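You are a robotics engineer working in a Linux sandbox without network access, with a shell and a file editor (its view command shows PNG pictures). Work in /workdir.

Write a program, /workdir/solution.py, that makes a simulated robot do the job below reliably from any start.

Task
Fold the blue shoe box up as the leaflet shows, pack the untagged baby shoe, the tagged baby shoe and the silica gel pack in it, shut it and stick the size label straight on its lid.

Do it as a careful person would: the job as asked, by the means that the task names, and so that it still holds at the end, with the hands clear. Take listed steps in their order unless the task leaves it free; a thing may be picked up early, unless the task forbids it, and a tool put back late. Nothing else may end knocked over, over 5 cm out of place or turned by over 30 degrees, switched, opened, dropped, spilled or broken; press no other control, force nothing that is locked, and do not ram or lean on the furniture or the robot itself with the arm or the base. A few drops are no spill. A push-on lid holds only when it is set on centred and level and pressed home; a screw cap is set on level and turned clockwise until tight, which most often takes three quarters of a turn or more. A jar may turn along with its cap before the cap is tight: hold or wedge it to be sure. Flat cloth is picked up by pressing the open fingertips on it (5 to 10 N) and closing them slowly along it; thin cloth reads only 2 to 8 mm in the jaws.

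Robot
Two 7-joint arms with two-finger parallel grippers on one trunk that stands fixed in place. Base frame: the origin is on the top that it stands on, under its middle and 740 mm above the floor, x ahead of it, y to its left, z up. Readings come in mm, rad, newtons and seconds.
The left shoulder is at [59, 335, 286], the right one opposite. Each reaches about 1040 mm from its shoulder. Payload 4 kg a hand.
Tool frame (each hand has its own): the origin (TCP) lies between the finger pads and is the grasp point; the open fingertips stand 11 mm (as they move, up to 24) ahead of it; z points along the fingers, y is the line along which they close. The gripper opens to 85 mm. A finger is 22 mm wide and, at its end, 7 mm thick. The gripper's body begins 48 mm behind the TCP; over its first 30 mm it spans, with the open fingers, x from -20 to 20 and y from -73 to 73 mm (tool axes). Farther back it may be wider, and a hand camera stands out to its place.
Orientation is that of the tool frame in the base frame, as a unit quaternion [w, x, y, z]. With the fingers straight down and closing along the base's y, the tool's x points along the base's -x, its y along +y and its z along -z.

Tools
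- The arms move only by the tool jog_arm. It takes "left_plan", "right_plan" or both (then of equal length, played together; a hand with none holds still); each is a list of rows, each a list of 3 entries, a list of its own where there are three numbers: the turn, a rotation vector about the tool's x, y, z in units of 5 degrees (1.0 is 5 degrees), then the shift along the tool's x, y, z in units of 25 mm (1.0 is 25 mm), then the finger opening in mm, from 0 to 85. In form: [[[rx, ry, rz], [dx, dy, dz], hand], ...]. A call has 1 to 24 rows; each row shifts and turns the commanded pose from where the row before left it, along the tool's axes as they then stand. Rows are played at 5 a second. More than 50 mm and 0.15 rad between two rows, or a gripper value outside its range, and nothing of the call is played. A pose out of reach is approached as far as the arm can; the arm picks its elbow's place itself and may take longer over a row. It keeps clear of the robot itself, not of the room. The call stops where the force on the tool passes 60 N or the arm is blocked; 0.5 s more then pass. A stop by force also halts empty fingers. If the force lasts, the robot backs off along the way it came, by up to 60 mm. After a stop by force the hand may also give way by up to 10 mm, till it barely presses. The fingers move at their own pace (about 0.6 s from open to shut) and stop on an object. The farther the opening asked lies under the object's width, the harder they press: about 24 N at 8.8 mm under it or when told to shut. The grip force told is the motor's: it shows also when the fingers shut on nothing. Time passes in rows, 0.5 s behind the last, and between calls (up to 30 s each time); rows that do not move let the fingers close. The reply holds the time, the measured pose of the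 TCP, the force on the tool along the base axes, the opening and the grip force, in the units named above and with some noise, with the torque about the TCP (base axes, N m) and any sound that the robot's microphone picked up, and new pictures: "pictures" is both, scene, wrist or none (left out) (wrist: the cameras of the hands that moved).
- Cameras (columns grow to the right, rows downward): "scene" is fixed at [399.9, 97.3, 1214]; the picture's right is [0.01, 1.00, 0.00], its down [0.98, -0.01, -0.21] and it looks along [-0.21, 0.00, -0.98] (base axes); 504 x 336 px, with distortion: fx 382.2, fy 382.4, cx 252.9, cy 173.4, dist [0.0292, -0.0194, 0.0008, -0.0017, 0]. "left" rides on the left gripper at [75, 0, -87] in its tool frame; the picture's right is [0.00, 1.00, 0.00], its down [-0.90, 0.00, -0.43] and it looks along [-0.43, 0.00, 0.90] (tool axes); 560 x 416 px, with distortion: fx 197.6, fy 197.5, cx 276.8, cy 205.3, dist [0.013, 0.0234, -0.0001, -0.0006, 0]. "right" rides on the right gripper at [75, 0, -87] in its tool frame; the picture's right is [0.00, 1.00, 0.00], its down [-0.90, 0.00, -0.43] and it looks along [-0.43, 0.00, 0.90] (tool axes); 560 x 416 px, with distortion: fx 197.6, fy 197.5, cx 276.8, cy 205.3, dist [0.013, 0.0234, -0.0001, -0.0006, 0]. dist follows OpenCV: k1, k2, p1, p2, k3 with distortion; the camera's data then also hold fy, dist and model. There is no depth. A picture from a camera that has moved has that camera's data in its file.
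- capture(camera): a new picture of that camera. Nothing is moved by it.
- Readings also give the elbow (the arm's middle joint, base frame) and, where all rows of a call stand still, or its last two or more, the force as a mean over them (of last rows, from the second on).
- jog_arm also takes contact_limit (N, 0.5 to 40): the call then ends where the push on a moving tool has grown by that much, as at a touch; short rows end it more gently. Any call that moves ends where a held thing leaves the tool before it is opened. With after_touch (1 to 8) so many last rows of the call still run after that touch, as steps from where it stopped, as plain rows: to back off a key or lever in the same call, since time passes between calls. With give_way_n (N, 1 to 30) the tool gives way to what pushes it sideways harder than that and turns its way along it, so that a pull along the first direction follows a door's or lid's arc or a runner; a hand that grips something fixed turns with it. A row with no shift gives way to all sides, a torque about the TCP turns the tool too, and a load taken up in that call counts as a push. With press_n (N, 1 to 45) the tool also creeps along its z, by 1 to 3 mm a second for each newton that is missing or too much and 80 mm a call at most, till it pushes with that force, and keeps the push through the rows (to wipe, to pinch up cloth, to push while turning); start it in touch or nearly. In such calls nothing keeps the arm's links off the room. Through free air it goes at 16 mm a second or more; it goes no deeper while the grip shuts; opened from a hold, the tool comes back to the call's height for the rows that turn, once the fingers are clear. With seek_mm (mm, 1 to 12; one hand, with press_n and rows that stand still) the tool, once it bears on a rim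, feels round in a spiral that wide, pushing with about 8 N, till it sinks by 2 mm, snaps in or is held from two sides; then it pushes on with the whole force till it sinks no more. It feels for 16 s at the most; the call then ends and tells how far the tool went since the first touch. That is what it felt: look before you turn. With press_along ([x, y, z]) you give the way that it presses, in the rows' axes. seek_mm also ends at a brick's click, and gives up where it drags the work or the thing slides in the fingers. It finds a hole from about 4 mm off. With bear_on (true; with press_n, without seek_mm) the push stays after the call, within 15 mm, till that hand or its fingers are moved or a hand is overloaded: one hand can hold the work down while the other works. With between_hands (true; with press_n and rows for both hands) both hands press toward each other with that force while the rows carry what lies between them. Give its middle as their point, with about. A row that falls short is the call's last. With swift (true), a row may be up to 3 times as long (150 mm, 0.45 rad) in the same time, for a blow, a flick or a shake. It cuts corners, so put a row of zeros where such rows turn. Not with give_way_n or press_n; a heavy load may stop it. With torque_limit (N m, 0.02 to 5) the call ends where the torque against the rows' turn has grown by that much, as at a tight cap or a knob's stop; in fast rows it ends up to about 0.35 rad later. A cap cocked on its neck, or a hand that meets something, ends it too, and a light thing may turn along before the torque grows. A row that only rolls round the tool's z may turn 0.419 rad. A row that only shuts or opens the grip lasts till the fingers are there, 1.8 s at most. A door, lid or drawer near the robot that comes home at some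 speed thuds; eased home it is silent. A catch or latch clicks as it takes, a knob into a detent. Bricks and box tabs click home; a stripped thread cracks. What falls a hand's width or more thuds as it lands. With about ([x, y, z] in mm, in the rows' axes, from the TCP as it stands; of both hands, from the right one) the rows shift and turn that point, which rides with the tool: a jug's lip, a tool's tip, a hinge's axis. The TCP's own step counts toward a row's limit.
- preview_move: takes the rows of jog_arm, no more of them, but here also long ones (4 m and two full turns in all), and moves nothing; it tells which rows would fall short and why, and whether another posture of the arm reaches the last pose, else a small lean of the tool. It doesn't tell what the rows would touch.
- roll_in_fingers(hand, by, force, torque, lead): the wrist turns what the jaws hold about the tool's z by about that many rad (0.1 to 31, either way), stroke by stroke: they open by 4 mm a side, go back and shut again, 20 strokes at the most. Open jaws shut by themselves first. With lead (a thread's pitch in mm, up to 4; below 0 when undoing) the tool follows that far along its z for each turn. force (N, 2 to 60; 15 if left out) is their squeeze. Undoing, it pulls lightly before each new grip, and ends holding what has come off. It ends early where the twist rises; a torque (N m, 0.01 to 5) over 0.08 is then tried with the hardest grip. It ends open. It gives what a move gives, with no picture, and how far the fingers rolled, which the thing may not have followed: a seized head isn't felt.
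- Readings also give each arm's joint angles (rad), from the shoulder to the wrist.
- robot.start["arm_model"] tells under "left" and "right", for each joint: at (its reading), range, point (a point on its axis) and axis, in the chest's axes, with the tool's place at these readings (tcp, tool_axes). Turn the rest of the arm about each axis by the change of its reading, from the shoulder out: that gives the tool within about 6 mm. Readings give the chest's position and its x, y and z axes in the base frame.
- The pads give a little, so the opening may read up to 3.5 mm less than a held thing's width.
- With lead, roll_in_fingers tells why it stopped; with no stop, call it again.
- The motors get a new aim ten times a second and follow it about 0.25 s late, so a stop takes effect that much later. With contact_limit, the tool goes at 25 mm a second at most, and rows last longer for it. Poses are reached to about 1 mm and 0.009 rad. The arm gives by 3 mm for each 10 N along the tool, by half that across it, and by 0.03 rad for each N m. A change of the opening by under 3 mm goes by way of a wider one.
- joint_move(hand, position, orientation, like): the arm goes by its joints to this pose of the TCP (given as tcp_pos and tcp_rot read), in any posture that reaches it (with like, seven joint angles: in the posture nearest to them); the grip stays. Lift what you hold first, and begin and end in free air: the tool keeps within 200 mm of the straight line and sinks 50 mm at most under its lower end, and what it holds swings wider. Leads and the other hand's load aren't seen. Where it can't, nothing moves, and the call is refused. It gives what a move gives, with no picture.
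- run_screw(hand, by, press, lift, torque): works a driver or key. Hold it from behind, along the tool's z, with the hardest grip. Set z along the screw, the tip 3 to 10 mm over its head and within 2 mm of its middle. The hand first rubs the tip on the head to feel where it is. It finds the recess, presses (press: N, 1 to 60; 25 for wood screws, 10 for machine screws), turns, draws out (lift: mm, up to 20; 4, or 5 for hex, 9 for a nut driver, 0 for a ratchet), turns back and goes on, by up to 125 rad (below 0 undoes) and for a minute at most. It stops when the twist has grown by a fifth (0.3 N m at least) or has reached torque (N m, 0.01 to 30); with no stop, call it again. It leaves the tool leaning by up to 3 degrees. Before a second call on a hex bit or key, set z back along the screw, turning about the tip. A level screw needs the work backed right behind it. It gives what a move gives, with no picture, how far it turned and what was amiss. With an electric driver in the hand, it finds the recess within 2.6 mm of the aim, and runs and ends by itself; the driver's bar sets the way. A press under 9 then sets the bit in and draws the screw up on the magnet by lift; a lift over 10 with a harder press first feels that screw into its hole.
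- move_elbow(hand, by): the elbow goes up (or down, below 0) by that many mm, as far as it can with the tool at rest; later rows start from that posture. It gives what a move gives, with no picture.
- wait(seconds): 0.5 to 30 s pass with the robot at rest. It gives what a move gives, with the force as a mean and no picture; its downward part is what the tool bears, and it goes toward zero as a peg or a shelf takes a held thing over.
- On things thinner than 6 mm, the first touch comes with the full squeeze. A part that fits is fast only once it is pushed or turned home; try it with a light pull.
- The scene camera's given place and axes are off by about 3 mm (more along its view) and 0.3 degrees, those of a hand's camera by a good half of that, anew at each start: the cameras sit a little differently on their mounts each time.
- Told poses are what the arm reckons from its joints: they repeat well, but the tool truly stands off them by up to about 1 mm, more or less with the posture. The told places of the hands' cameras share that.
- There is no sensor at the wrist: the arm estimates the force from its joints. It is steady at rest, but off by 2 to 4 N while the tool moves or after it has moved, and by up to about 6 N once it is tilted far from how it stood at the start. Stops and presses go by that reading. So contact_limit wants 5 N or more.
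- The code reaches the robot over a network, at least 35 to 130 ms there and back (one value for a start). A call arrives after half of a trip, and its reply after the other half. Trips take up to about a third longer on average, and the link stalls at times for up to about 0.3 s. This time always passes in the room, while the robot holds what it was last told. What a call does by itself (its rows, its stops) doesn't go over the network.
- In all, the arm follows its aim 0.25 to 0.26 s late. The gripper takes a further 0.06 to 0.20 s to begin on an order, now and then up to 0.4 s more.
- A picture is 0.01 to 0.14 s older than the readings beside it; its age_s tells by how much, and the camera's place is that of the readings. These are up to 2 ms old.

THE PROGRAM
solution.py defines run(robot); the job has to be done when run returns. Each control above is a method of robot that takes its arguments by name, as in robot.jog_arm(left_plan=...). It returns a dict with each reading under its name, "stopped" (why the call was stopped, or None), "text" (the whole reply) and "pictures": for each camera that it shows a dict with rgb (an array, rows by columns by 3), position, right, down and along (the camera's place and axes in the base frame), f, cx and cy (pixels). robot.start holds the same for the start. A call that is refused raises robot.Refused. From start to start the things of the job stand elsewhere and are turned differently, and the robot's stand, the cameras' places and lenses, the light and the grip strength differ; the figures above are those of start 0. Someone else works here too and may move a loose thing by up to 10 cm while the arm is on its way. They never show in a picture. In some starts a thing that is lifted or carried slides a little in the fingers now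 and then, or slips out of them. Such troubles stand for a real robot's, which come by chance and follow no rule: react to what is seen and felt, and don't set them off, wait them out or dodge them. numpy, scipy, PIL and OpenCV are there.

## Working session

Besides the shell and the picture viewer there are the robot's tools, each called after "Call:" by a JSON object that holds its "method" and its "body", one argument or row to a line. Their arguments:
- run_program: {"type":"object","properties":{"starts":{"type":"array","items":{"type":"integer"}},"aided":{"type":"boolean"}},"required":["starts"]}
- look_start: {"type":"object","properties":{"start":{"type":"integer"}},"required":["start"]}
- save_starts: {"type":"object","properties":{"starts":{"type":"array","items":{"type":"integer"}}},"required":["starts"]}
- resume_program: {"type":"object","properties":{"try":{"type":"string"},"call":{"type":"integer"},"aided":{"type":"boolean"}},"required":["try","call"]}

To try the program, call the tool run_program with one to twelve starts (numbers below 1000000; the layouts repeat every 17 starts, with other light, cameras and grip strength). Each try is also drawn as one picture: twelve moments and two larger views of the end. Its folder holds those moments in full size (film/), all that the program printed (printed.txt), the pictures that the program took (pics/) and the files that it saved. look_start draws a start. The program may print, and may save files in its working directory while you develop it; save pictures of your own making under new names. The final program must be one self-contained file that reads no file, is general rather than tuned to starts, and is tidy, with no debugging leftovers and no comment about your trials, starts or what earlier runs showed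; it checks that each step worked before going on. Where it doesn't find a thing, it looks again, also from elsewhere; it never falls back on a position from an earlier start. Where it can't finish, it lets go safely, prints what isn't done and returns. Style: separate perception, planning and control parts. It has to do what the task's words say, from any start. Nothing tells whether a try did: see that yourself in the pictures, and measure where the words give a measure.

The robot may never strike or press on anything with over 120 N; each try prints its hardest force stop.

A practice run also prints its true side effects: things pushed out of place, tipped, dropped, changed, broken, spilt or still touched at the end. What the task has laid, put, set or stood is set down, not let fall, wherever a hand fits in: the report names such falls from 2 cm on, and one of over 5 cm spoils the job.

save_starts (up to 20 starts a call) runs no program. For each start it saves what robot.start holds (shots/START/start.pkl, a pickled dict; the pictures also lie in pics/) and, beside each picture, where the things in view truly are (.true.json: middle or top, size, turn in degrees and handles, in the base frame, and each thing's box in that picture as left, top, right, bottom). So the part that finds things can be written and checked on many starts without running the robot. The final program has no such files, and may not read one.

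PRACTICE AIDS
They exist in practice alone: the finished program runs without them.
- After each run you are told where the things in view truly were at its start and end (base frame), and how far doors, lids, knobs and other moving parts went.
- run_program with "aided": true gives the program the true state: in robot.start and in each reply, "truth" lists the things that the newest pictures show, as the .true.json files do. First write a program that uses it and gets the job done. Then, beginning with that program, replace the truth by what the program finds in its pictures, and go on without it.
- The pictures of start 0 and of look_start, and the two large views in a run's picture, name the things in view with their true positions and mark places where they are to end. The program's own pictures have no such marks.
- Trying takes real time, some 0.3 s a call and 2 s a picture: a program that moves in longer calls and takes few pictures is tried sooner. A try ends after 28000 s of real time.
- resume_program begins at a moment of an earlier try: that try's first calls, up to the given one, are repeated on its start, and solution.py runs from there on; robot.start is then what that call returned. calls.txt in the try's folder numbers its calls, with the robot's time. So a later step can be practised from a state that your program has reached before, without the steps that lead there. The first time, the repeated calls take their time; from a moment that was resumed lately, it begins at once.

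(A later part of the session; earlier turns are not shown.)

Call:
{"method": "run_program", "body": {
  "starts": [52,65,69,82,56,57,83,68,53,54,55,75],
  "aided": true
}}

```text
start 52: the program ran to its end; ended at 733 s after 343 calls; force stops 0; side effects: none; picture: runs/067_start52/film.png
truly, at the start (base frame, mm): blue shoe box middle [480.0, -92.0, 2.0], turned 144.0 degrees; untagged baby shoe middle [803.0, -417.0, 31.0], turned -26.0 degrees; blue shoe box inside top [478.0, -95.0, 3.0], turned 144.0 degrees; tagged baby shoe middle [653.0, -372.0, 31.0], turned 136.0 degrees; silica gel pack middle [444.0, -440.0, 13.0], turned -110.0 degrees; size label middle [184.0, -48.0, 75.0], turned 110.0 degrees; baby shoe tag middle [635.0, -391.0, 52.0], turned to 0.0 degrees (shut -10.0, open 30.0); blue shoe box left lid wing middle [459.0, -333.0, 2.0], turned to 0.0 degrees (shut 90.0, open 0.0); shoe strap middle [648.0, -376.0, 46.0], turned to -0.0 degrees (shut 0.0, open 110.0); blue shoe box front wall middle [542.0, -8.0, 2.0], turned to 0.0 degrees (shut 90.0, open 0.0); leaflet middle [233.0, -605.0, 133.0], turned 145.0 degrees; blue shoe box tuck flap middle [300.0, -338.0, 2.0], turned to -0.0 degrees (shut 90.0, open 0.0); blue shoe box right front ear middle [432.0, 71.0, 2.0], turned to -0.0 degrees (shut 90.0, open 0.0); blue shoe box left front ear middle [650.0, -89.0, 2.0], turned to -0.0 degrees (shut 90.0, open 0.0); blue shoe box left back ear middle [529.0, -255.0, 2.0], turned to 0.0 degrees (shut 90.0, open 0.0); blue shoe box lid middle [358.0, -259.0, 2.0], turned to -0.0 degrees (shut 90.0, open 0.0)
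truly, at the end (base frame, mm): blue shoe box middle [306.0, -248.0, 2.0], turned 129.0 degrees; size label middle [294.0, -234.0, 76.0], turned 129.0 degrees; leaflet middle [233.0, -605.0, 133.0], turned 145.0 degrees; blue shoe box left wall top middle [372.0, -329.0, 78.0], turned to 74.3 degrees (shut 90.0, open 0.0); blue shoe box left back ear middle [342.0, -354.0, 40.0], turned to 89.6 degrees (shut 90.0, open 0.0); blue shoe box left outer wall middle [375.0, -332.0, 39.0], turned to 89.8 degrees (shut 90.0, open 0.0); masking tape middle [410.0, -863.0, 13.0], turned 135.0 degrees; blue shoe box lid middle [301.0, -252.0, 74.0], turned to 95.7 degrees (shut 90.0, open 0.0); blue shoe box back wall middle [253.0, -291.0, 39.0], turned to 86.3 degrees (shut 90.0, open 0.0)
truly, parts that move: baby shoe tag turns from -10 (shut) to 30 (open) degrees: 0 at the start, 0 to 0 on the way, -0 at the end; blue shoe box left lid wing turns from 90 (shut) to 0 (open) degrees: 0 at the start, 0 to 92.9 on the way, 89.2 at the end; shoe strap turns from 0 (shut) to 110 (open) degrees: -0 at the start, -0 to -0 on the way, -0 at the end; blue shoe box front wall turns from 90 (shut) to 0 (open) degrees: 0 at the start, 0 to 144.5 on the way, 89.3 at the end; blue shoe box tuck flap turns from 90 (shut) to 0 (open) degrees: -0 at the start, -0 to 99.5 on the way, 83.5 at the end; blue shoe box right front ear turns from 90 (shut) to 0 (open) degrees: -0 at the start, -45.5 to 95.2 on the way, 89.6 at the end; blue shoe box left front ear turns from 90 (shut) to 0 (open) degrees: -0 at the start, -21.8 to 97 on the way, 89.6 at the end; blue shoe box left back ear turns from 90 (shut) to 0 (open) degrees: 0 at the start, 0 to 90 on the way, 89.6 at the end
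end

start 65: the program ran to its end; ended at 884 s after 439 calls; force stops 0; side effects: none; picture: runs/067_start65/film.png
truly, at the start (base frame, mm): blue shoe box middle [238.0, 221.0, 2.0], turned -119.0 degrees; untagged baby shoe middle [86.0, 656.0, 31.0], turned 72.0 degrees; blue shoe box inside top [242.0, 219.0, 3.0], turned -119.0 degrees; tagged baby shoe middle [166.0, 528.0, 31.0], turned -116.0 degrees; silica gel pack middle [33.0, 569.0, 13.0], turned -177.0 degrees; size label middle [206.0, -90.0, 75.0], turned -126.0 degrees; blue shoe box right lid wing middle [360.0, 12.0, 2.0], turned to 0.0 degrees (shut 90.0, open 0.0); blue shoe box lid middle [420.0, 122.0, 2.0], turned to -0.0 degrees (shut 90.0, open 0.0); blue shoe box right back ear middle [264.0, 53.0, 2.0], turned to 0.0 degrees (shut 90.0, open 0.0); leaflet middle [638.0, 436.0, 133.0], turned -77.0 degrees; label feeder middle [236.0, -112.0, 38.0], turned -126.0 degrees; blue shoe box tuck flap middle [506.0, 75.0, 2.0], turned to -0.0 degrees (shut 90.0, open 0.0); blue shoe box back wall middle [330.0, 171.0, 2.0], turned to -0.0 degrees (shut 90.0, open 0.0); blue shoe box right outer wall middle [169.0, 93.0, 2.0], turned to -0.0 degrees (shut 90.0, open 0.0); blue shoe box left inner wall middle [347.0, 420.0, 2.0], turned to 0.0 degrees (shut 90.0, open 0.0); blue shoe box right wall top middle [149.0, 57.0, 2.0], turned to 0.0 degrees (shut 90.0, open 0.0)
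truly, at the end (base frame, mm): size label middle [291.0, 122.0, 75.0], turned 80.0 degrees; leaflet middle [638.0, 436.0, 133.0], turned -77.0 degrees; pink insole middle [355.0, -844.0, 20.0], turned -90.0 degrees; insole rest middle [355.0, -845.0, 9.0], turned -90.0 degrees; masking tape middle [670.0, 750.0, 13.0], turned -90.0 degrees
truly, parts that move: blue shoe box right lid wing turns from 90 (shut) to 0 (open) degrees: 0 at the start, 0 to 93.5 on the way, 88.3 at the end; blue shoe box lid turns from 90 (shut) to 0 (open) degrees: -0 at the start, -0.5 to 95.7 on the way, 95.7 at the end; blue shoe box right back ear turns from 90 (shut) to 0 (open) degrees: 0 at the start, 0 to 90.2 on the way, 89.6 at the end; blue shoe box tuck flap turns from 90 (shut) to 0 (open) degrees: -0 at the start, -0 to 99.2 on the way, 83.5 at the end; blue shoe box back wall turns from 90 (shut) to 0 (open) degrees: -0 at the start, -0 to 86.4 on the way, 86.3 at the end; blue shoe box right outer wall turns from 90 (shut) to 0 (open) degrees: -0 at the start, -0 to 90.3 on the way, 89.7 at the end; blue shoe box left inner wall turns from 90 (shut) to 0 (open) degrees: 0 at the start, -0.1 to 129.8 on the way, 96.9 at the end; blue shoe box right wall top turns from 90 (shut) to 0 (open) degrees: 0 at the start, -1.4 to 94.3 on the way, 85.5 at the end
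end

start 69: the program ran to its end; ended at 572 s after 277 calls; force stops 0; side effects: none; picture: runs/067_start69/film.png
truly, at the start (base frame, mm): blue shoe box middle [480.0, -92.0, 2.0], turned 144.0 degrees; untagged baby shoe middle [803.0, -417.0, 31.0], turned -26.0 degrees; blue shoe box inside top [478.0, -95.0, 3.0], turned 144.0 degrees; tagged baby shoe middle [653.0, -372.0, 31.0], turned 136.0 degrees; silica gel pack middle [444.0, -440.0, 13.0], turned -110.0 degrees; size label middle [184.0, -48.0, 75.0], turned 110.0 degrees; blue shoe box right outer wall middle [362.0, -6.0, 2.0], turned to -0.0 degrees (shut 90.0, open 0.0); blue shoe box right wall top middle [329.0, 18.0, 2.0], turned to 0.0 degrees (shut 90.0, open 0.0); blue shoe box right inner wall middle [297.0, 42.0, 2.0], turned to 0.0 degrees (shut 90.0, open 0.0); blue shoe box right front ear middle [432.0, 71.0, 2.0], turned to -0.0 degrees (shut 90.0, open 0.0); blue shoe box right back ear middle [311.0, -95.0, 2.0], turned to 0.0 degrees (shut 90.0, open 0.0); blue shoe box left lid wing middle [459.0, -333.0, 2.0], turned to 0.0 degrees (shut 90.0, open 0.0); leaflet middle [233.0, -605.0, 133.0], turned 145.0 degrees; blue shoe box tuck flap middle [300.0, -338.0, 2.0], turned to -0.0 degrees (shut 90.0, open 0.0); blue shoe box front wall middle [542.0, -8.0, 2.0], turned to 0.0 degrees (shut 90.0, open 0.0); baby shoe tag middle [635.0, -391.0, 52.0], turned to 0.0 degrees (shut -10.0, open 30.0)
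truly, at the end (base frame, mm): blue shoe box middle [304.0, -240.0, 2.0], turned 130.0 degrees; untagged baby shoe middle [339.0, -236.0, 34.0], turned 41.0 degrees; blue shoe box inside top [301.0, -243.0, 3.0], turned 130.0 degrees; tagged baby shoe middle [297.0, -278.0, 34.0], turned 42.0 degrees; silica gel pack middle [261.0, -188.0, 16.0], turned -140.0 degrees; size label middle [184.0, -48.0, 75.0], turned 110.0 degrees; blue shoe box tuck flap middle [259.0, -278.0, 227.0], turned to 55.0 degrees (shut 90.0, open 0.0); blue shoe box right lid wing middle [177.0, -190.0, 143.0], turned to 34.5 degrees (shut 90.0, open 0.0); blue shoe box left lid wing middle [334.0, -368.0, 143.0], turned to 43.6 degrees (shut 90.0, open 0.0); blue shoe box lid middle [243.0, -292.0, 141.0], turned to 0.6 degrees (shut 90.0, open 0.0); blue shoe box right wall top middle [235.0, -160.0, 77.0], turned to 86.1 degrees (shut 90.0, open 0.0); blue shoe box left wall top middle [372.0, -320.0, 77.0], turned to 79.6 degrees (shut 90.0, open 0.0); blue shoe box right inner wall middle [238.0, -163.0, 40.0], turned to 93.3 degrees (shut 90.0, open 0.0); blue shoe box right outer wall middle [233.0, -157.0, 39.0], turned to 89.6 degrees (shut 90.0, open 0.0); blue shoe box left inner wall middle [370.0, -317.0, 41.0], turned to 99.8 degrees (shut 90.0, open 0.0); blue shoe box right back ear middle [205.0, -186.0, 41.0], turned to 89.6 degrees (shut 90.0, open 0.0)
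truly, parts that move: blue shoe box right outer wall turns from 90 (shut) to 0 (open) degrees: -0 at the start, -0.9 to 90.4 on the way, 89.6 at the end; blue shoe box right wall top turns from 90 (shut) to 0 (open) degrees: 0 at the start, -1.4 to 87.8 on the way, 86.1 at the end; blue shoe box right inner wall turns from 90 (shut) to 0 (open) degrees: 0 at the start, -0.1 to 125.3 on the way, 93.3 at the end; blue shoe box right front ear turns from 90 (shut) to 0 (open) degrees: -0 at the start, -45 to 97.5 on the way, 89.6 at the end; blue shoe box right back ear turns from 90 (shut) to 0 (open) degrees: 0 at the start, 0 to 90.8 on the way, 89.6 at the end; blue shoe box left lid wing turns from 90 (shut) to 0 (open) degrees: 0 at the start, -0.1 to 77.3 on the way, 43.6 at the end; blue shoe box tuck flap turns from 90 (shut) to 0 (open) degrees: -0 at the start, -0.3 to 78.7 on the way, 55 at the end; blue shoe box front wall turns from 90 (shut) to 0 (open) degrees: 0 at the start, 0 to 144.2 on the way, 89.7 at the end
stopped in 9 shut the box OutOfReach('a pose was out of reach of the right hand')

start 82: the program ran to its end; ended at 524 s after 222 calls; force stops 0; side effects: none; picture: runs/067_start82/film.png
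truly, at the start (base frame, mm): blue shoe box middle [238.0, 221.0, 2.0], turned -119.0 degrees; untagged baby shoe middle [86.0, 656.0, 31.0], turned 72.0 degrees; blue shoe box inside top [242.0, 219.0, 3.0], turned -119.0 degrees; tagged baby shoe middle [166.0, 528.0, 31.0], turned -116.0 degrees; silica gel pack middle [33.0, 569.0, 13.0], turned -177.0 degrees; size label middle [206.0, -90.0, 75.0], turned -126.0 degrees; blue shoe box right lid wing middle [360.0, 12.0, 2.0], turned to 0.0 degrees (shut 90.0, open 0.0); leaflet middle [638.0, 436.0, 133.0], turned -77.0 degrees; blue shoe box lid middle [420.0, 122.0, 2.0], turned to -0.0 degrees (shut 90.0, open 0.0); blue shoe box right back ear middle [264.0, 53.0, 2.0], turned to 0.0 degrees (shut 90.0, open 0.0); blue shoe box tuck flap middle [506.0, 75.0, 2.0], turned to -0.0 degrees (shut 90.0, open 0.0); blue shoe box back wall middle [330.0, 171.0, 2.0], turned to -0.0 degrees (shut 90.0, open 0.0); label feeder middle [236.0, -112.0, 38.0], turned -126.0 degrees; blue shoe box right outer wall middle [169.0, 93.0, 2.0], turned to -0.0 degrees (shut 90.0, open 0.0); blue shoe box left lid wing middle [480.0, 232.0, 2.0], turned to 0.0 degrees (shut 90.0, open 0.0); blue shoe box right wall top middle [149.0, 57.0, 2.0], turned to 0.0 degrees (shut 90.0, open 0.0)
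truly, at the end (base frame, mm): blue shoe box middle [374.0, 202.0, 2.0], turned 100.0 degrees; untagged baby shoe middle [86.0, 656.0, 31.0], turned 72.0 degrees; blue shoe box inside top [370.0, 201.0, 3.0], turned 100.0 degrees; tagged baby shoe middle [394.0, 759.0, 31.0], turned -103.0 degrees; silica gel pack middle [33.0, 569.0, 13.0], turned -177.0 degrees; size label middle [206.0, -90.0, 75.0], turned -126.0 degrees; blue shoe box right front ear middle [452.0, 353.0, 2.0], turned to 0.1 degrees (shut 90.0, open 0.0); blue shoe box front wall middle [476.0, 220.0, 2.0], turned to 0.0 degrees (shut 90.0, open 0.0); blue shoe box right outer wall middle [349.0, 346.0, 2.0], turned to 0.0 degrees (shut 90.0, open 0.0); blue shoe box back wall middle [272.0, 184.0, 2.0], turned to 0.0 degrees (shut 90.0, open 0.0); blue shoe box left outer wall middle [400.0, 58.0, 2.0], turned to 0.0 degrees (shut 90.0, open 0.0); blue shoe box right wall top middle [342.0, 386.0, 2.0], turned to 0.8 degrees (shut 90.0, open 0.0); blue shoe box left back ear middle [297.0, 51.0, 2.0], turned to 0.1 degrees (shut 90.0, open 0.0); blue shoe box left wall top middle [407.0, 18.0, 2.0], turned to 0.3 degrees (shut 90.0, open 0.0); leaflet middle [638.0, 436.0, 133.0], turned -77.0 degrees; blue shoe box right inner wall middle [335.0, 426.0, 2.0], turned to -0.1 degrees (shut 90.0, open 0.0)
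truly, parts that move: blue shoe box right lid wing turns from 90 (shut) to 0 (open) degrees: 0 at the start, 0 to 0.4 on the way, 0.4 at the end; blue shoe box lid turns from 90 (shut) to 0 (open) degrees: -0 at the start, -0 to -0 on the way, -0 at the end; blue shoe box right back ear turns from 90 (shut) to 0 (open) degrees: 0 at the start, 0 to 0.3 on the way, 0.2 at the end; blue shoe box tuck flap turns from 90 (shut) to 0 (open) degrees: -0 at the start, -0 to 0.2 on the way, 0.2 at the end; blue shoe box back wall turns from 90 (shut) to 0 (open) degrees: -0 at the start, -0 to -0 on the way, 0 at the end; blue shoe box right outer wall turns from 90 (shut) to 0 (open) degrees: -0 at the start, -0 to 0.1 on the way, 0 at the end; blue shoe box left lid wing turns from 90 (shut) to 0 (open) degrees: 0 at the start, 0 to 0.3 on the way, 0.3 at the end; blue shoe box right wall top turns from 90 (shut) to 0 (open) degrees: 0 at the start, 0 to 1 on the way, 0.8 at the end
stopped in 2 fold up the front and back walls Trouble('the front wall did not stay folded')

start 56: the program ran to its end; ended at 752 s after 364 calls; force stops 0; side effects: none; picture: runs/067_start56/film.png
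truly, at the start (base frame, mm): blue shoe box middle [313.0, 265.0, 2.0], turned 101.0 degrees; untagged baby shoe middle [97.0, -198.0, 31.0], turned 58.0 degrees; blue shoe box inside top [309.0, 264.0, 3.0], turned 101.0 degrees; tagged baby shoe middle [204.0, -29.0, 31.0], turned 141.0 degrees; silica gel pack middle [101.0, -33.0, 13.0], turned -21.0 degrees; size label middle [108.0, 531.0, 75.0], turned 83.0 degrees; blue shoe box right front ear middle [389.0, 416.0, 2.0], turned to -0.0 degrees (shut 90.0, open 0.0); blue shoe box right inner wall middle [271.0, 488.0, 2.0], turned to 0.0 degrees (shut 90.0, open 0.0); blue shoe box right wall top middle [278.0, 448.0, 2.0], turned to 0.0 degrees (shut 90.0, open 0.0); blue shoe box right outer wall middle [286.0, 408.0, 2.0], turned to -0.0 degrees (shut 90.0, open 0.0); blue shoe box left inner wall middle [355.0, 41.0, 2.0], turned to 0.0 degrees (shut 90.0, open 0.0); blue shoe box left wall top middle [347.0, 81.0, 2.0], turned to 0.0 degrees (shut 90.0, open 0.0); blue shoe box left outer wall middle [340.0, 121.0, 2.0], turned to -0.0 degrees (shut 90.0, open 0.0); shoe strap middle [200.0, -35.0, 46.0], turned to -0.0 degrees (shut 0.0, open 110.0); baby shoe tag middle [188.0, -50.0, 52.0], turned to 0.0 degrees (shut -10.0, open 30.0); blue shoe box left front ear middle [438.0, 151.0, 2.0], turned to -0.0 degrees (shut 90.0, open 0.0)
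truly, at the end (base frame, mm): blue shoe box middle [317.0, 123.0, 2.0], turned 91.0 degrees; size label middle [321.0, 140.0, 75.0], turned 91.0 degrees; label feeder middle [75.0, 536.0, 38.0], turned 83.0 degrees
truly, parts that move: blue shoe box right front ear turns from 90 (shut) to 0 (open) degrees: -0 at the start, -27.7 to 96.8 on the way, 89.6 at the end; blue shoe box right inner wall turns from 90 (shut) to 0 (open) degrees: 0 at the start, -0.1 to 127.9 on the way, 95.7 at the end; blue shoe box right wall top turns from 90 (shut) to 0 (open) degrees: 0 at the start, -1.1 to 92.9 on the way, 84.6 at the end; blue shoe box right outer wall turns from 90 (shut) to 0 (open) degrees: -0 at the start, -0 to 90.4 on the way, 89.7 at the end; blue shoe box left inner wall turns from 90 (shut) to 0 (open) degrees: 0 at the start, 0 to 126.4 on the way, 95.8 at the end; blue shoe box left wall top turns from 90 (shut) to 0 (open) degrees: 0 at the start, -1.5 to 88 on the way, 84 at the end; blue shoe box left outer wall turns from 90 (shut) to 0 (open) degrees: -0 at the start, -1.4 to 90.5 on the way, 89.7 at the end; shoe strap turns from 0 (shut) to 110 (open) degrees: -0 at the start, -0 to -0 on the way, -0 at the end
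end

start 57: the program ran to its end; ended at 707 s after 341 calls; force stops 0; side effects: none; picture: runs/067_start57/film.png
truly, at the start (base frame, mm): blue shoe box middle [338.0, 244.0, 2.0], turned 74.0 degrees; untagged baby shoe middle [55.0, -139.0, 31.0], turned 65.0 degrees; blue shoe box inside top [334.0, 245.0, 3.0], turned 74.0 degrees; tagged baby shoe middle [313.0, -176.0, 31.0], turned -44.0 degrees; silica gel pack middle [102.0, 23.0, 13.0], turned 57.0 degrees; size label middle [286.0, 624.0, 75.0], turned 101.0 degrees; blue shoe box left front ear middle [400.0, 86.0, 2.0], turned to -0.0 degrees (shut 90.0, open 0.0); blue shoe box left wall top middle [287.0, 64.0, 2.0], turned to 0.0 degrees (shut 90.0, open 0.0); blue shoe box left outer wall middle [298.0, 103.0, 2.0], turned to -0.0 degrees (shut 90.0, open 0.0); blue shoe box left inner wall middle [277.0, 25.0, 2.0], turned to 0.0 degrees (shut 90.0, open 0.0); baby shoe tag middle [331.0, -157.0, 52.0], turned to 0.0 degrees (shut -10.0, open 30.0); blue shoe box front wall middle [438.0, 216.0, 2.0], turned to 0.0 degrees (shut 90.0, open 0.0); shoe strap middle [318.0, -171.0, 46.0], turned to -0.0 degrees (shut 0.0, open 110.0); blue shoe box left back ear middle [202.0, 141.0, 2.0], turned to 0.0 degrees (shut 90.0, open 0.0); blue shoe box right inner wall middle [399.0, 463.0, 2.0], turned to 0.0 degrees (shut 90.0, open 0.0); blue shoe box right wall top middle [388.0, 424.0, 2.0], turned to 0.0 degrees (shut 90.0, open 0.0)
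truly, at the end (base frame, mm): size label middle [309.0, 141.0, 76.0], turned 80.0 degrees; label feeder middle [250.0, 617.0, 38.0], turned 101.0 degrees
truly, parts that move: blue shoe box left front ear turns from 90 (shut) to 0 (open) degrees: -0 at the start, -45.8 to 97.4 on the way, 89.6 at the end; blue shoe box left wall top turns from 90 (shut) to 0 (open) degrees: 0 at the start, -1 to 88 on the way, 84.6 at the end; blue shoe box left outer wall turns from 90 (shut) to 0 (open) degrees: -0 at the start, -1.5 to 90.4 on the way, 89.7 at the end; blue shoe box left inner wall turns from 90 (shut) to 0 (open) degrees: 0 at the start, 0 to 126.6 on the way, 95.2 at the end; baby shoe tag turns from -10 (shut) to 30 (open) degrees: 0 at the start, 0 to 0 on the way, 0 at the end; blue shoe box front wall turns from 90 (shut) to 0 (open) degrees: 0 at the start, 0 to 146.9 on the way, 89.3 at the end; shoe strap turns from 0 (shut) to 110 (open) degrees: -0 at the start, -0 to -0 on the way, -0 at the end; blue shoe box left back ear turns from 90 (shut) to 0 (open) degrees: 0 at the start, 0 to 90 on the way, 89.6 at the end
end

start 83: the program ran to its end; ended at 659 s after 325 calls; force stops 0; side effects: none; picture: runs/067_start83/film.png
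truly, at the start (base frame, mm): blue shoe box middle [338.0, -176.0, 2.0], turned 88.0 degrees; untagged baby shoe middle [293.0, -594.0, 31.0], turned 19.0 degrees; blue shoe box inside top [334.0, -176.0, 3.0], turned 88.0 degrees; tagged baby shoe middle [67.0, -599.0, 31.0], turned 65.0 degrees; silica gel pack middle [204.0, -498.0, 13.0], turned -139.0 degrees; size label middle [139.0, 118.0, 75.0], turned 81.0 degrees; shoe strap middle [291.0, -588.0, 46.0], turned to -0.0 degrees (shut 0.0, open 110.0); blue shoe box right front ear middle [446.0, -45.0, 2.0], turned to -0.0 degrees (shut 90.0, open 0.0); blue shoe box front wall middle [442.0, -180.0, 2.0], turned to 0.0 degrees (shut 90.0, open 0.0); blue shoe box left inner wall middle [328.0, -403.0, 2.0], turned to 0.0 degrees (shut 90.0, open 0.0); blue shoe box right outer wall middle [344.0, -30.0, 2.0], turned to -0.0 degrees (shut 90.0, open 0.0); blue shoe box right wall top middle [346.0, 11.0, 2.0], turned to 0.0 degrees (shut 90.0, open 0.0); blue shoe box right inner wall middle [347.0, 51.0, 2.0], turned to 0.0 degrees (shut 90.0, open 0.0); blue shoe box left wall top middle [330.0, -363.0, 2.0], turned to 0.0 degrees (shut 90.0, open 0.0); blue shoe box left front ear middle [435.0, -315.0, 2.0], turned to -0.0 degrees (shut 90.0, open 0.0); blue shoe box right back ear middle [241.0, -37.0, 2.0], turned to 0.0 degrees (shut 90.0, open 0.0)
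truly, at the end (base frame, mm): blue shoe box middle [295.0, -121.0, 2.0], turned 100.0 degrees; size label middle [293.0, -98.0, 76.0], turned 101.0 degrees
truly, parts that move: shoe strap turns from 0 (shut) to 110 (open) degrees: -0 at the start, -0 to -0 on the way, -0 at the end; blue shoe box right front ear turns from 90 (shut) to 0 (open) degrees: -0 at the start, -45.9 to 97 on the way, 89.6 at the end; blue shoe box front wall turns from 90 (shut) to 0 (open) degrees: 0 at the start, 0 to 146.9 on the way, 89.6 at the end; blue shoe box left inner wall turns from 90 (shut) to 0 (open) degrees: 0 at the start, -0.1 to 128.5 on the way, 92.5 at the end; blue shoe box right outer wall turns from 90 (shut) to 0 (open) degrees: -0 at the start, -0.7 to 90.4 on the way, 89.7 at the end; blue shoe box right wall top turns from 90 (shut) to 0 (open) degrees: 0 at the start, -0.9 to 87.6 on the way, 84.6 at the end; blue shoe box right inner wall turns from 90 (shut) to 0 (open) degrees: 0 at the start, 0 to 129.3 on the way, 95.4 at the end; blue shoe box left wall top turns from 90 (shut) to 0 (open) degrees: 0 at the start, -1 to 93.5 on the way, 87.8 at the end
end

start 68: the program ran to its end; ended at 388 s after 184 calls; force stops 0; side effects: none; picture: runs/067_start68/film.png
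truly, at the start (base frame, mm): blue shoe box middle [227.0, 219.0, 2.0], turned 84.0 degrees; untagged baby shoe middle [237.0, -278.0, 31.0], turned -35.0 degrees; blue shoe box inside top [223.0, 219.0, 3.0], turned 84.0 degrees; tagged baby shoe middle [230.0, -121.0, 31.0], turned 86.0 degrees; silica gel pack middle [94.0, -75.0, 13.0], turned 128.0 degrees; size label middle [261.0, 594.0, 75.0], turned 76.0 degrees; blue shoe box right front ear middle [343.0, 343.0, 2.0], turned to -0.0 degrees (shut 90.0, open 0.0); blue shoe box left front ear middle [316.0, 74.0, 2.0], turned to -0.0 degrees (shut 90.0, open 0.0); blue shoe box right inner wall middle [249.0, 445.0, 2.0], turned to 0.0 degrees (shut 90.0, open 0.0); blue shoe box right wall top middle [245.0, 405.0, 2.0], turned to 0.0 degrees (shut 90.0, open 0.0); blue shoe box right outer wall middle [241.0, 364.0, 2.0], turned to -0.0 degrees (shut 90.0, open 0.0); label feeder middle [225.0, 603.0, 38.0], turned 76.0 degrees; shoe strap middle [223.0, -121.0, 46.0], turned to -0.0 degrees (shut 0.0, open 110.0); baby shoe tag middle [204.0, -120.0, 52.0], turned to -0.0 degrees (shut -10.0, open 30.0); blue shoe box left outer wall middle [213.0, 74.0, 2.0], turned to -0.0 degrees (shut 90.0, open 0.0); blue shoe box left wall top middle [209.0, 33.0, 2.0], turned to 0.0 degrees (shut 90.0, open 0.0)
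truly, at the end (base frame, mm): blue shoe box middle [372.0, 199.0, 2.0], turned 90.0 degrees; untagged baby shoe middle [237.0, -278.0, 31.0], turned -35.0 degrees; blue shoe box inside top [368.0, 199.0, 3.0], turned 90.0 degrees; tagged baby shoe middle [230.0, -121.0, 31.0], turned 86.0 degrees; size label middle [261.0, 594.0, 75.0], turned 76.0 degrees; blue shoe box left inner wall middle [372.0, 79.0, 78.0], turned to 72.8 degrees (shut 90.0, open 0.0); blue shoe box left lid wing middle [292.0, 73.0, 141.0], turned to 0.0 degrees (shut 90.0, open 0.0); blue shoe box right lid wing middle [292.0, 324.0, 141.0], turned to 0.1 degrees (shut 90.0, open 0.0); blue shoe box right wall top middle [372.0, 304.0, 77.0], turned to 88.9 degrees (shut 90.0, open 0.0); blue shoe box left wall top middle [373.0, 44.0, 64.0], turned to 39.0 degrees (shut 90.0, open 0.0); blue shoe box left front ear middle [409.0, 92.0, 38.0], turned to 87.2 degrees (shut 90.0, open 0.0); blue shoe box left back ear middle [332.0, 91.0, 40.0], turned to 84.3 degrees (shut 90.0, open 0.0); blue shoe box left outer wall middle [372.0, 67.0, 31.0], turned to 51.4 degrees (shut 90.0, open 0.0); blue shoe box lid middle [292.0, 198.0, 141.0], turned to -0.2 degrees (shut 90.0, open 0.0); blue shoe box right inner wall middle [372.0, 300.0, 40.0], turned to 90.6 degrees (shut 90.0, open 0.0); blue shoe box right outer wall middle [372.0, 307.0, 39.0], turned to 89.6 degrees (shut 90.0, open 0.0)
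truly, parts that move: blue shoe box right front ear turns from 90 (shut) to 0 (open) degrees: -0 at the start, -27.9 to 165.7 on the way, 89.6 at the end; blue shoe box left front ear turns from 90 (shut) to 0 (open) degrees: -0 at the start, -46.4 to 96 on the way, 87.2 at the end; blue shoe box right inner wall turns from 90 (shut) to 0 (open) degrees: 0 at the start, 0 to 131.4 on the way, 90.6 at the end; blue shoe box right wall top turns from 90 (shut) to 0 (open) degrees: 0 at the start, -1.5 to 90.8 on the way, 88.9 at the end; blue shoe box right outer wall turns from 90 (shut) to 0 (open) degrees: -0 at the start, -0 to 90.4 on the way, 89.6 at the end; shoe strap turns from 0 (shut) to 110 (open) degrees: -0 at the start, -0 to -0 on the way, -0 at the end; baby shoe tag turns from -10 (shut) to 30 (open) degrees: -0 at the start, -0 to -0 on the way, -0 at the end; blue shoe box left outer wall turns from 90 (shut) to 0 (open) degrees: -0 at the start, -0.7 to 90.4 on the way, 51.4 at the end
stopped in 4 fold the second side wall Trouble('a move was stopped again and again')

start 53: the program ran to its end; ended at 406 s after 198 calls; force stops 0; side effects: none; picture: runs/067_start53/film.png
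truly, at the start (base frame, mm): blue shoe box middle [267.0, -253.0, 2.0], turned 76.0 degrees; untagged baby shoe middle [228.0, -683.0, 31.0], turned -142.0 degrees; blue shoe box inside top [263.0, -252.0, 3.0], turned 76.0 degrees; tagged baby shoe middle [235.0, -560.0, 31.0], turned 87.0 degrees; silica gel pack middle [16.0, -487.0, 13.0], turned -23.0 degrees; size label middle [212.0, 137.0, 75.0], turned 127.0 degrees; shoe strap middle [232.0, -688.0, 46.0], turned to -0.0 degrees (shut 0.0, open 110.0); blue shoe box right front ear middle [400.0, -148.0, 2.0], turned to -0.0 degrees (shut 90.0, open 0.0); shoe strap middle [228.0, -559.0, 46.0], turned to -0.0 degrees (shut 0.0, open 110.0); baby shoe tag middle [209.0, -559.0, 52.0], turned to -0.0 degrees (shut -10.0, open 30.0); blue shoe box right inner wall middle [323.0, -33.0, 2.0], turned to 0.0 degrees (shut 90.0, open 0.0); blue shoe box right wall top middle [314.0, -72.0, 2.0], turned to 0.0 degrees (shut 90.0, open 0.0); blue shoe box right outer wall middle [303.0, -111.0, 2.0], turned to -0.0 degrees (shut 90.0, open 0.0); blue shoe box front wall middle [368.0, -279.0, 2.0], turned to 0.0 degrees (shut 90.0, open 0.0); blue shoe box left front ear middle [333.0, -409.0, 2.0], turned to -0.0 degrees (shut 90.0, open 0.0); blue shoe box left inner wall middle [211.0, -473.0, 2.0], turned to 0.0 degrees (shut 90.0, open 0.0)
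truly, at the end (base frame, mm): blue shoe box middle [417.0, -149.0, 2.0], turned 91.0 degrees; untagged baby shoe middle [228.0, -683.0, 31.0], turned -142.0 degrees; blue shoe box inside top [413.0, -149.0, 3.0], turned 91.0 degrees; tagged baby shoe middle [235.0, -560.0, 31.0], turned 87.0 degrees; silica gel pack middle [16.0, -487.0, 13.0], turned -23.0 degrees; size label middle [212.0, 137.0, 75.0], turned 127.0 degrees; blue shoe box right wall top middle [415.0, -43.0, 77.0], turned to 88.2 degrees (shut 90.0, open 0.0); blue shoe box right lid wing middle [335.0, -24.0, 141.0], turned to 0.0 degrees (shut 90.0, open 0.0); blue shoe box left lid wing middle [338.0, -275.0, 141.0], turned to 0.0 degrees (shut 90.0, open 0.0); blue shoe box left wall top middle [418.0, -254.0, 77.0], turned to 88.6 degrees (shut 90.0, open 0.0); blue shoe box right inner wall middle [415.0, -47.0, 40.0], turned to 91.2 degrees (shut 90.0, open 0.0); blue shoe box right outer wall middle [415.0, -40.0, 39.0], turned to 89.6 degrees (shut 90.0, open 0.0); blue shoe box right front ear middle [452.0, -43.0, 38.0], turned to 89.6 degrees (shut 90.0, open 0.0); blue shoe box right back ear middle [375.0, -44.0, 40.0], turned to 89.6 degrees (shut 90.0, open 0.0); blue shoe box lid middle [337.0, -150.0, 141.0], turned to -0.3 degrees (shut 90.0, open 0.0); blue shoe box left inner wall middle [418.0, -250.0, 40.0], turned to 90.8 degrees (shut 90.0, open 0.0)
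truly, parts that move: shoe strap turns from 0 (shut) to 110 (open) degrees: -0 at the start, -0 to -0 on the way, -0 at the end; blue shoe box right front ear turns from 90 (shut) to 0 (open) degrees: -0 at the start, -45.9 to 97.9 on the way, 89.6 at the end; shoe strap turns from 0 (shut) to 110 (open) degrees: -0 at the start, -0 to -0 on the way, -0 at the end; baby shoe tag turns from -10 (shut) to 30 (open) degrees: -0 at the start, -0 to -0 on the way, -0 at the end; blue shoe box right inner wall turns from 90 (shut) to 0 (open) degrees: 0 at the start, 0 to 131.3 on the way, 91.2 at the end; blue shoe box right wall top turns from 90 (shut) to 0 (open) degrees: 0 at the start, -1.1 to 89.3 on the way, 88.2 at the end; blue shoe box right outer wall turns from 90 (shut) to 0 (open) degrees: -0 at the start, -1.4 to 90.4 on the way, 89.6 at the end; blue shoe box front wall turns from 90 (shut) to 0 (open) degrees: 0 at the start, 0 to 145.6 on the way, 89.3 at the end
stopped in 4 fold the second side wall Trouble('a move was stopped again and again')

start 54: the program ran to its end; ended at 722 s after 350 calls; force stops 0; side effects: none; picture: runs/067_start54/film.png
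truly, at the start (base frame, mm): blue shoe box middle [314.0, -191.0, 2.0], turned 107.0 degrees; untagged baby shoe middle [249.0, -605.0, 31.0], turned 30.0 degrees; blue shoe box inside top [310.0, -193.0, 3.0], turned 107.0 degrees; tagged baby shoe middle [0.0, -446.0, 31.0], turned -98.0 degrees; silica gel pack middle [86.0, -591.0, 13.0], turned -9.0 degrees; size label middle [185.0, 157.0, 75.0], turned 53.0 degrees; blue shoe box right front ear middle [373.0, -32.0, 2.0], turned to -0.0 degrees (shut 90.0, open 0.0); blue shoe box right outer wall middle [271.0, -52.0, 2.0], turned to -0.0 degrees (shut 90.0, open 0.0); blue shoe box right wall top middle [259.0, -13.0, 2.0], turned to 0.0 degrees (shut 90.0, open 0.0); blue shoe box right inner wall middle [248.0, 26.0, 2.0], turned to 0.0 degrees (shut 90.0, open 0.0); blue shoe box front wall middle [413.0, -161.0, 2.0], turned to 0.0 degrees (shut 90.0, open 0.0); shoe strap middle [245.0, -599.0, 46.0], turned to -0.0 degrees (shut 0.0, open 110.0); blue shoe box right back ear middle [176.0, -92.0, 2.0], turned to 0.0 degrees (shut 90.0, open 0.0); blue shoe box back wall middle [215.0, -222.0, 2.0], turned to -0.0 degrees (shut 90.0, open 0.0); label feeder middle [156.0, 179.0, 38.0], turned 53.0 degrees; blue shoe box left front ear middle [452.0, -290.0, 2.0], turned to -0.0 degrees (shut 90.0, open 0.0)
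truly, at the end (base frame, mm): blue shoe box middle [294.0, -121.0, 2.0], turned 101.0 degrees; size label middle [290.0, -98.0, 76.0], turned 101.0 degrees
truly, parts that move: blue shoe box right front ear turns from 90 (shut) to 0 (open) degrees: -0 at the start, -45.7 to 95.5 on the way, 89.6 at the end; blue shoe box right outer wall turns from 90 (shut) to 0 (open) degrees: -0 at the start, -0.2 to 90.4 on the way, 89.7 at the end; blue shoe box right wall top turns from 90 (shut) to 0 (open) degrees: 0 at the start, -0.5 to 88 on the way, 84.6 at the end; blue shoe box right inner wall turns from 90 (shut) to 0 (open) degrees: 0 at the start, 0 to 129.5 on the way, 95.2 at the end; blue shoe box front wall turns from 90 (shut) to 0 (open) degrees: 0 at the start, 0 to 146.9 on the way, 89.3 at the end; shoe strap turns from 0 (shut) to 110 (open) degrees: -0 at the start, -0 to -0 on the way, -0 at the end; blue shoe box right back ear turns from 90 (shut) to 0 (open) degrees: 0 at the start, 0 to 90 on the way, 89.6 at the end; blue shoe box back wall turns from 90 (shut) to 0 (open) degrees: -0 at the start, -0 to 88.1 on the way, 87.5 at the end
end

start 55: the program ran to its end; ended at 690 s after 334 calls; force stops 0; side effects: none; picture: runs/067_start55/film.png
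truly, at the start (base frame, mm): blue shoe box middle [291.0, 38.0, 2.0], turned 112.0 degrees; untagged baby shoe middle [218.0, -415.0, 31.0], turned -36.0 degrees; blue shoe box inside top [287.0, 37.0, 3.0], turned 112.0 degrees; tagged baby shoe middle [217.0, -276.0, 31.0], turned 77.0 degrees; silica gel pack middle [75.0, -224.0, 13.0], turned 137.0 degrees; size label middle [256.0, 393.0, 75.0], turned 90.0 degrees; blue shoe box left inner wall middle [376.0, -172.0, 2.0], turned to 0.0 degrees (shut 90.0, open 0.0); shoe strap middle [210.0, -274.0, 46.0], turned to -0.0 degrees (shut 0.0, open 110.0); blue shoe box left wall top middle [361.0, -135.0, 2.0], turned to 0.0 degrees (shut 90.0, open 0.0); shoe strap middle [222.0, -410.0, 46.0], turned to -0.0 degrees (shut 0.0, open 110.0); baby shoe tag middle [192.0, -270.0, 52.0], turned to -0.0 degrees (shut -10.0, open 30.0); blue shoe box left outer wall middle [346.0, -97.0, 2.0], turned to -0.0 degrees (shut 90.0, open 0.0); blue shoe box left front ear middle [437.0, -48.0, 2.0], turned to -0.0 degrees (shut 90.0, open 0.0); blue shoe box front wall middle [387.0, 78.0, 2.0], turned to 0.0 degrees (shut 90.0, open 0.0); blue shoe box left back ear middle [247.0, -125.0, 2.0], turned to 0.0 degrees (shut 90.0, open 0.0); blue shoe box right front ear middle [335.0, 202.0, 2.0], turned to -0.0 degrees (shut 90.0, open 0.0)
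truly, at the end (base frame, mm): size label middle [303.0, 149.0, 76.0], turned 81.0 degrees; label feeder middle [220.0, 393.0, 38.0], turned 90.0 degrees
truly, parts that move: blue shoe box left inner wall turns from 90 (shut) to 0 (open) degrees: 0 at the start, 0 to 125.4 on the way, 95.3 at the end; shoe strap turns from 0 (shut) to 110 (open) degrees: -0 at the start, -0 to -0 on the way, -0 at the end; blue shoe box left wall top turns from 90 (shut) to 0 (open) degrees: 0 at the start, -1.2 to 89.7 on the way, 84.5 at the end; shoe strap turns from 0 (shut) to 110 (open) degrees: -0 at the start, -0 to -0 on the way, -0 at the end; baby shoe tag turns from -10 (shut) to 30 (open) degrees: -0 at the start, -0 to -0 on the way, 0 at the end; blue shoe box left outer wall turns from 90 (shut) to 0 (open) degrees: -0 at the start, -0 to 90.4 on the way, 89.7 at the end; blue shoe box left front ear turns from 90 (shut) to 0 (open) degrees: -0 at the start, -26.6 to 96.7 on the way, 89.6 at the end; blue shoe box front wall turns from 90 (shut) to 0 (open) degrees: 0 at the start, 0 to 146.2 on the way, 89.2 at the end
end

start 75: the program ran to its end; ended at 704 s after 340 calls; force stops 0; side effects: none; picture: runs/067_start75/film.png
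truly, at the start (base frame, mm): blue shoe box middle [313.0, 76.0, 2.0], turned 87.0 degrees; untagged baby shoe middle [32.0, -156.0, 31.0], turned 10.0 degrees; blue shoe box inside top [309.0, 76.0, 3.0], turned 87.0 degrees; tagged baby shoe middle [222.0, -278.0, 31.0], turned 92.0 degrees; silica gel pack middle [152.0, -185.0, 13.0], turned 16.0 degrees; size label middle [341.0, 421.0, 75.0], turned 102.0 degrees; blue shoe box left front ear middle [409.0, -64.0, 2.0], turned to -0.0 degrees (shut 90.0, open 0.0); blue shoe box left inner wall middle [302.0, -151.0, 2.0], turned to 0.0 degrees (shut 90.0, open 0.0); blue shoe box left wall top middle [304.0, -111.0, 2.0], turned to 0.0 degrees (shut 90.0, open 0.0); blue shoe box left outer wall middle [306.0, -70.0, 2.0], turned to -0.0 degrees (shut 90.0, open 0.0); blue shoe box right front ear middle [421.0, 206.0, 2.0], turned to -0.0 degrees (shut 90.0, open 0.0); blue shoe box front wall middle [416.0, 71.0, 2.0], turned to 0.0 degrees (shut 90.0, open 0.0); shoe strap middle [215.0, -278.0, 46.0], turned to -0.0 degrees (shut 0.0, open 110.0); blue shoe box right outer wall middle [319.0, 222.0, 2.0], turned to -0.0 degrees (shut 90.0, open 0.0); blue shoe box right wall top middle [321.0, 263.0, 2.0], turned to 0.0 degrees (shut 90.0, open 0.0); blue shoe box left back ear middle [204.0, -54.0, 2.0], turned to 0.0 degrees (shut 90.0, open 0.0)
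truly, at the end (base frame, mm): blue shoe box middle [300.0, 128.0, 2.0], turned 81.0 degrees; size label middle [310.0, 147.0, 75.0], turned 80.0 degrees; label feeder middle [307.0, 414.0, 38.0], turned 103.0 degrees
truly, parts that move: blue shoe box left front ear turns from 90 (shut) to 0 (open) degrees: -0 at the start, -45.4 to 96.4 on the way, 89.6 at the end; blue shoe box left inner wall turns from 90 (shut) to 0 (open) degrees: 0 at the start, 0 to 122.9 on the way, 95.5 at the end; blue shoe box left wall top turns from 90 (shut) to 0 (open) degrees: 0 at the start, -0.4 to 88.3 on the way, 84.7 at the end; blue shoe box left outer wall turns from 90 (shut) to 0 (open) degrees: -0 at the start, -0.9 to 90.3 on the way, 89.7 at the end; blue shoe box right front ear turns from 90 (shut) to 0 (open) degrees: -0 at the start, -23 to 97.4 on the way, 89.6 at the end; blue shoe box front wall turns from 90 (shut) to 0 (open) degrees: 0 at the start, 0 to 144.9 on the way, 89.2 at the end; shoe strap turns from 0 (shut) to 110 (open) degrees: -0 at the start, -0 to -0 on the way, -0 at the end; blue shoe box right outer wall turns from 90 (shut) to 0 (open) degrees: -0 at the start, -0 to 90.4 on the way, 89.7 at the end
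end
```

```bash
cd /workdir; ls; wc -l p/*; grep -H "TROUBLE\|PACKED.*False\|FALSE\|LOST" runs/067*/log.txt
```

```text
build.py
dev
e1.py
e2.py
ed.py
geo.py
lay.py
mk.py
mock.py
mounts.pkl
mtest.py
p
p_061
p_062
p_062pre
p_063
p_064
p_067
pics
ptest.py
rp.py
runs
shots
show.sh
solution.py
src
start0
t1.py
t2.py
t3.py
t4.py
t5.py
tables.pkl
tools.py
top.py
v
   339 p/a_geometry.py
   296 p/b1_views.py
   173 p/b2_things.py
   140 p/c1_room.py
   259 p/c2_scripts.py
   220 p/c3_places.py
   320 p/c4_handling.py
   132 p/d1_arms.py
   247 p/d2_cell.py
    55 p/d3_crew.py
   512 p/e_job.py
  2693 total
runs/067_start53/log.txt:  TROUBLE Trouble('a move was stopped again and again') ['second_side', 'fold_side', 'latch_side_wall', 'press', 'move', 'move', '<lambda>', '_', 'play']
runs/067_start65/log.txt:  TROUBLE Trouble('the fingers met something on their way to the untagged shoe') ['pack', 'pick_up']
runs/067_start68/log.txt:  TROUBLE Trouble('a move was stopped again and again') ['second_side', 'fold_side', 'latch_side_wall', 'press', 'move', 'move', '<lambda>', '_', 'play']
runs/067_start69/log.txt:  TROUBLE Trouble('the tagged shoe is no longer where it was') ['set_aside', 'pick_up', '<lambda>', '_', 'expect_unmoved']
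runs/067_start69/log.txt:  TROUBLE Slipped('the thing slipped out of the fingers') ['pack', 'carry_over_slot', '<lambda>', '_', 'play']
runs/067_start69/log.txt:  TROUBLE OutOfReach('a pose was out of reach of the right hand') ['shut', 'shut_lid', 'both', 'move', '<lambda>', '_', 'play']
runs/067_start82/log.txt:  TROUBLE Trouble('the fingers met something on their way to the tagged shoe') ['set_aside', 'pick_up']
runs/067_start82/log.txt:  TROUBLE Trouble('the flat box could not be turned round') ['turn_blank']
runs/067_start82/log.txt:  TROUBLE Trouble('the front wall did not stay folded') ['fold_front_wall', 'expect_fold']
runs/067_start82/log.txt:  TROUBLE Trouble('the front wall did not stay folded') ['fold_front_wall', 'expect_fold']
runs/067_start82/log.txt:  TROUBLE Trouble('the front wall did not stay folded') ['long_walls', 'with_retries', 'fold_front_wall', 'expect_fold']
```

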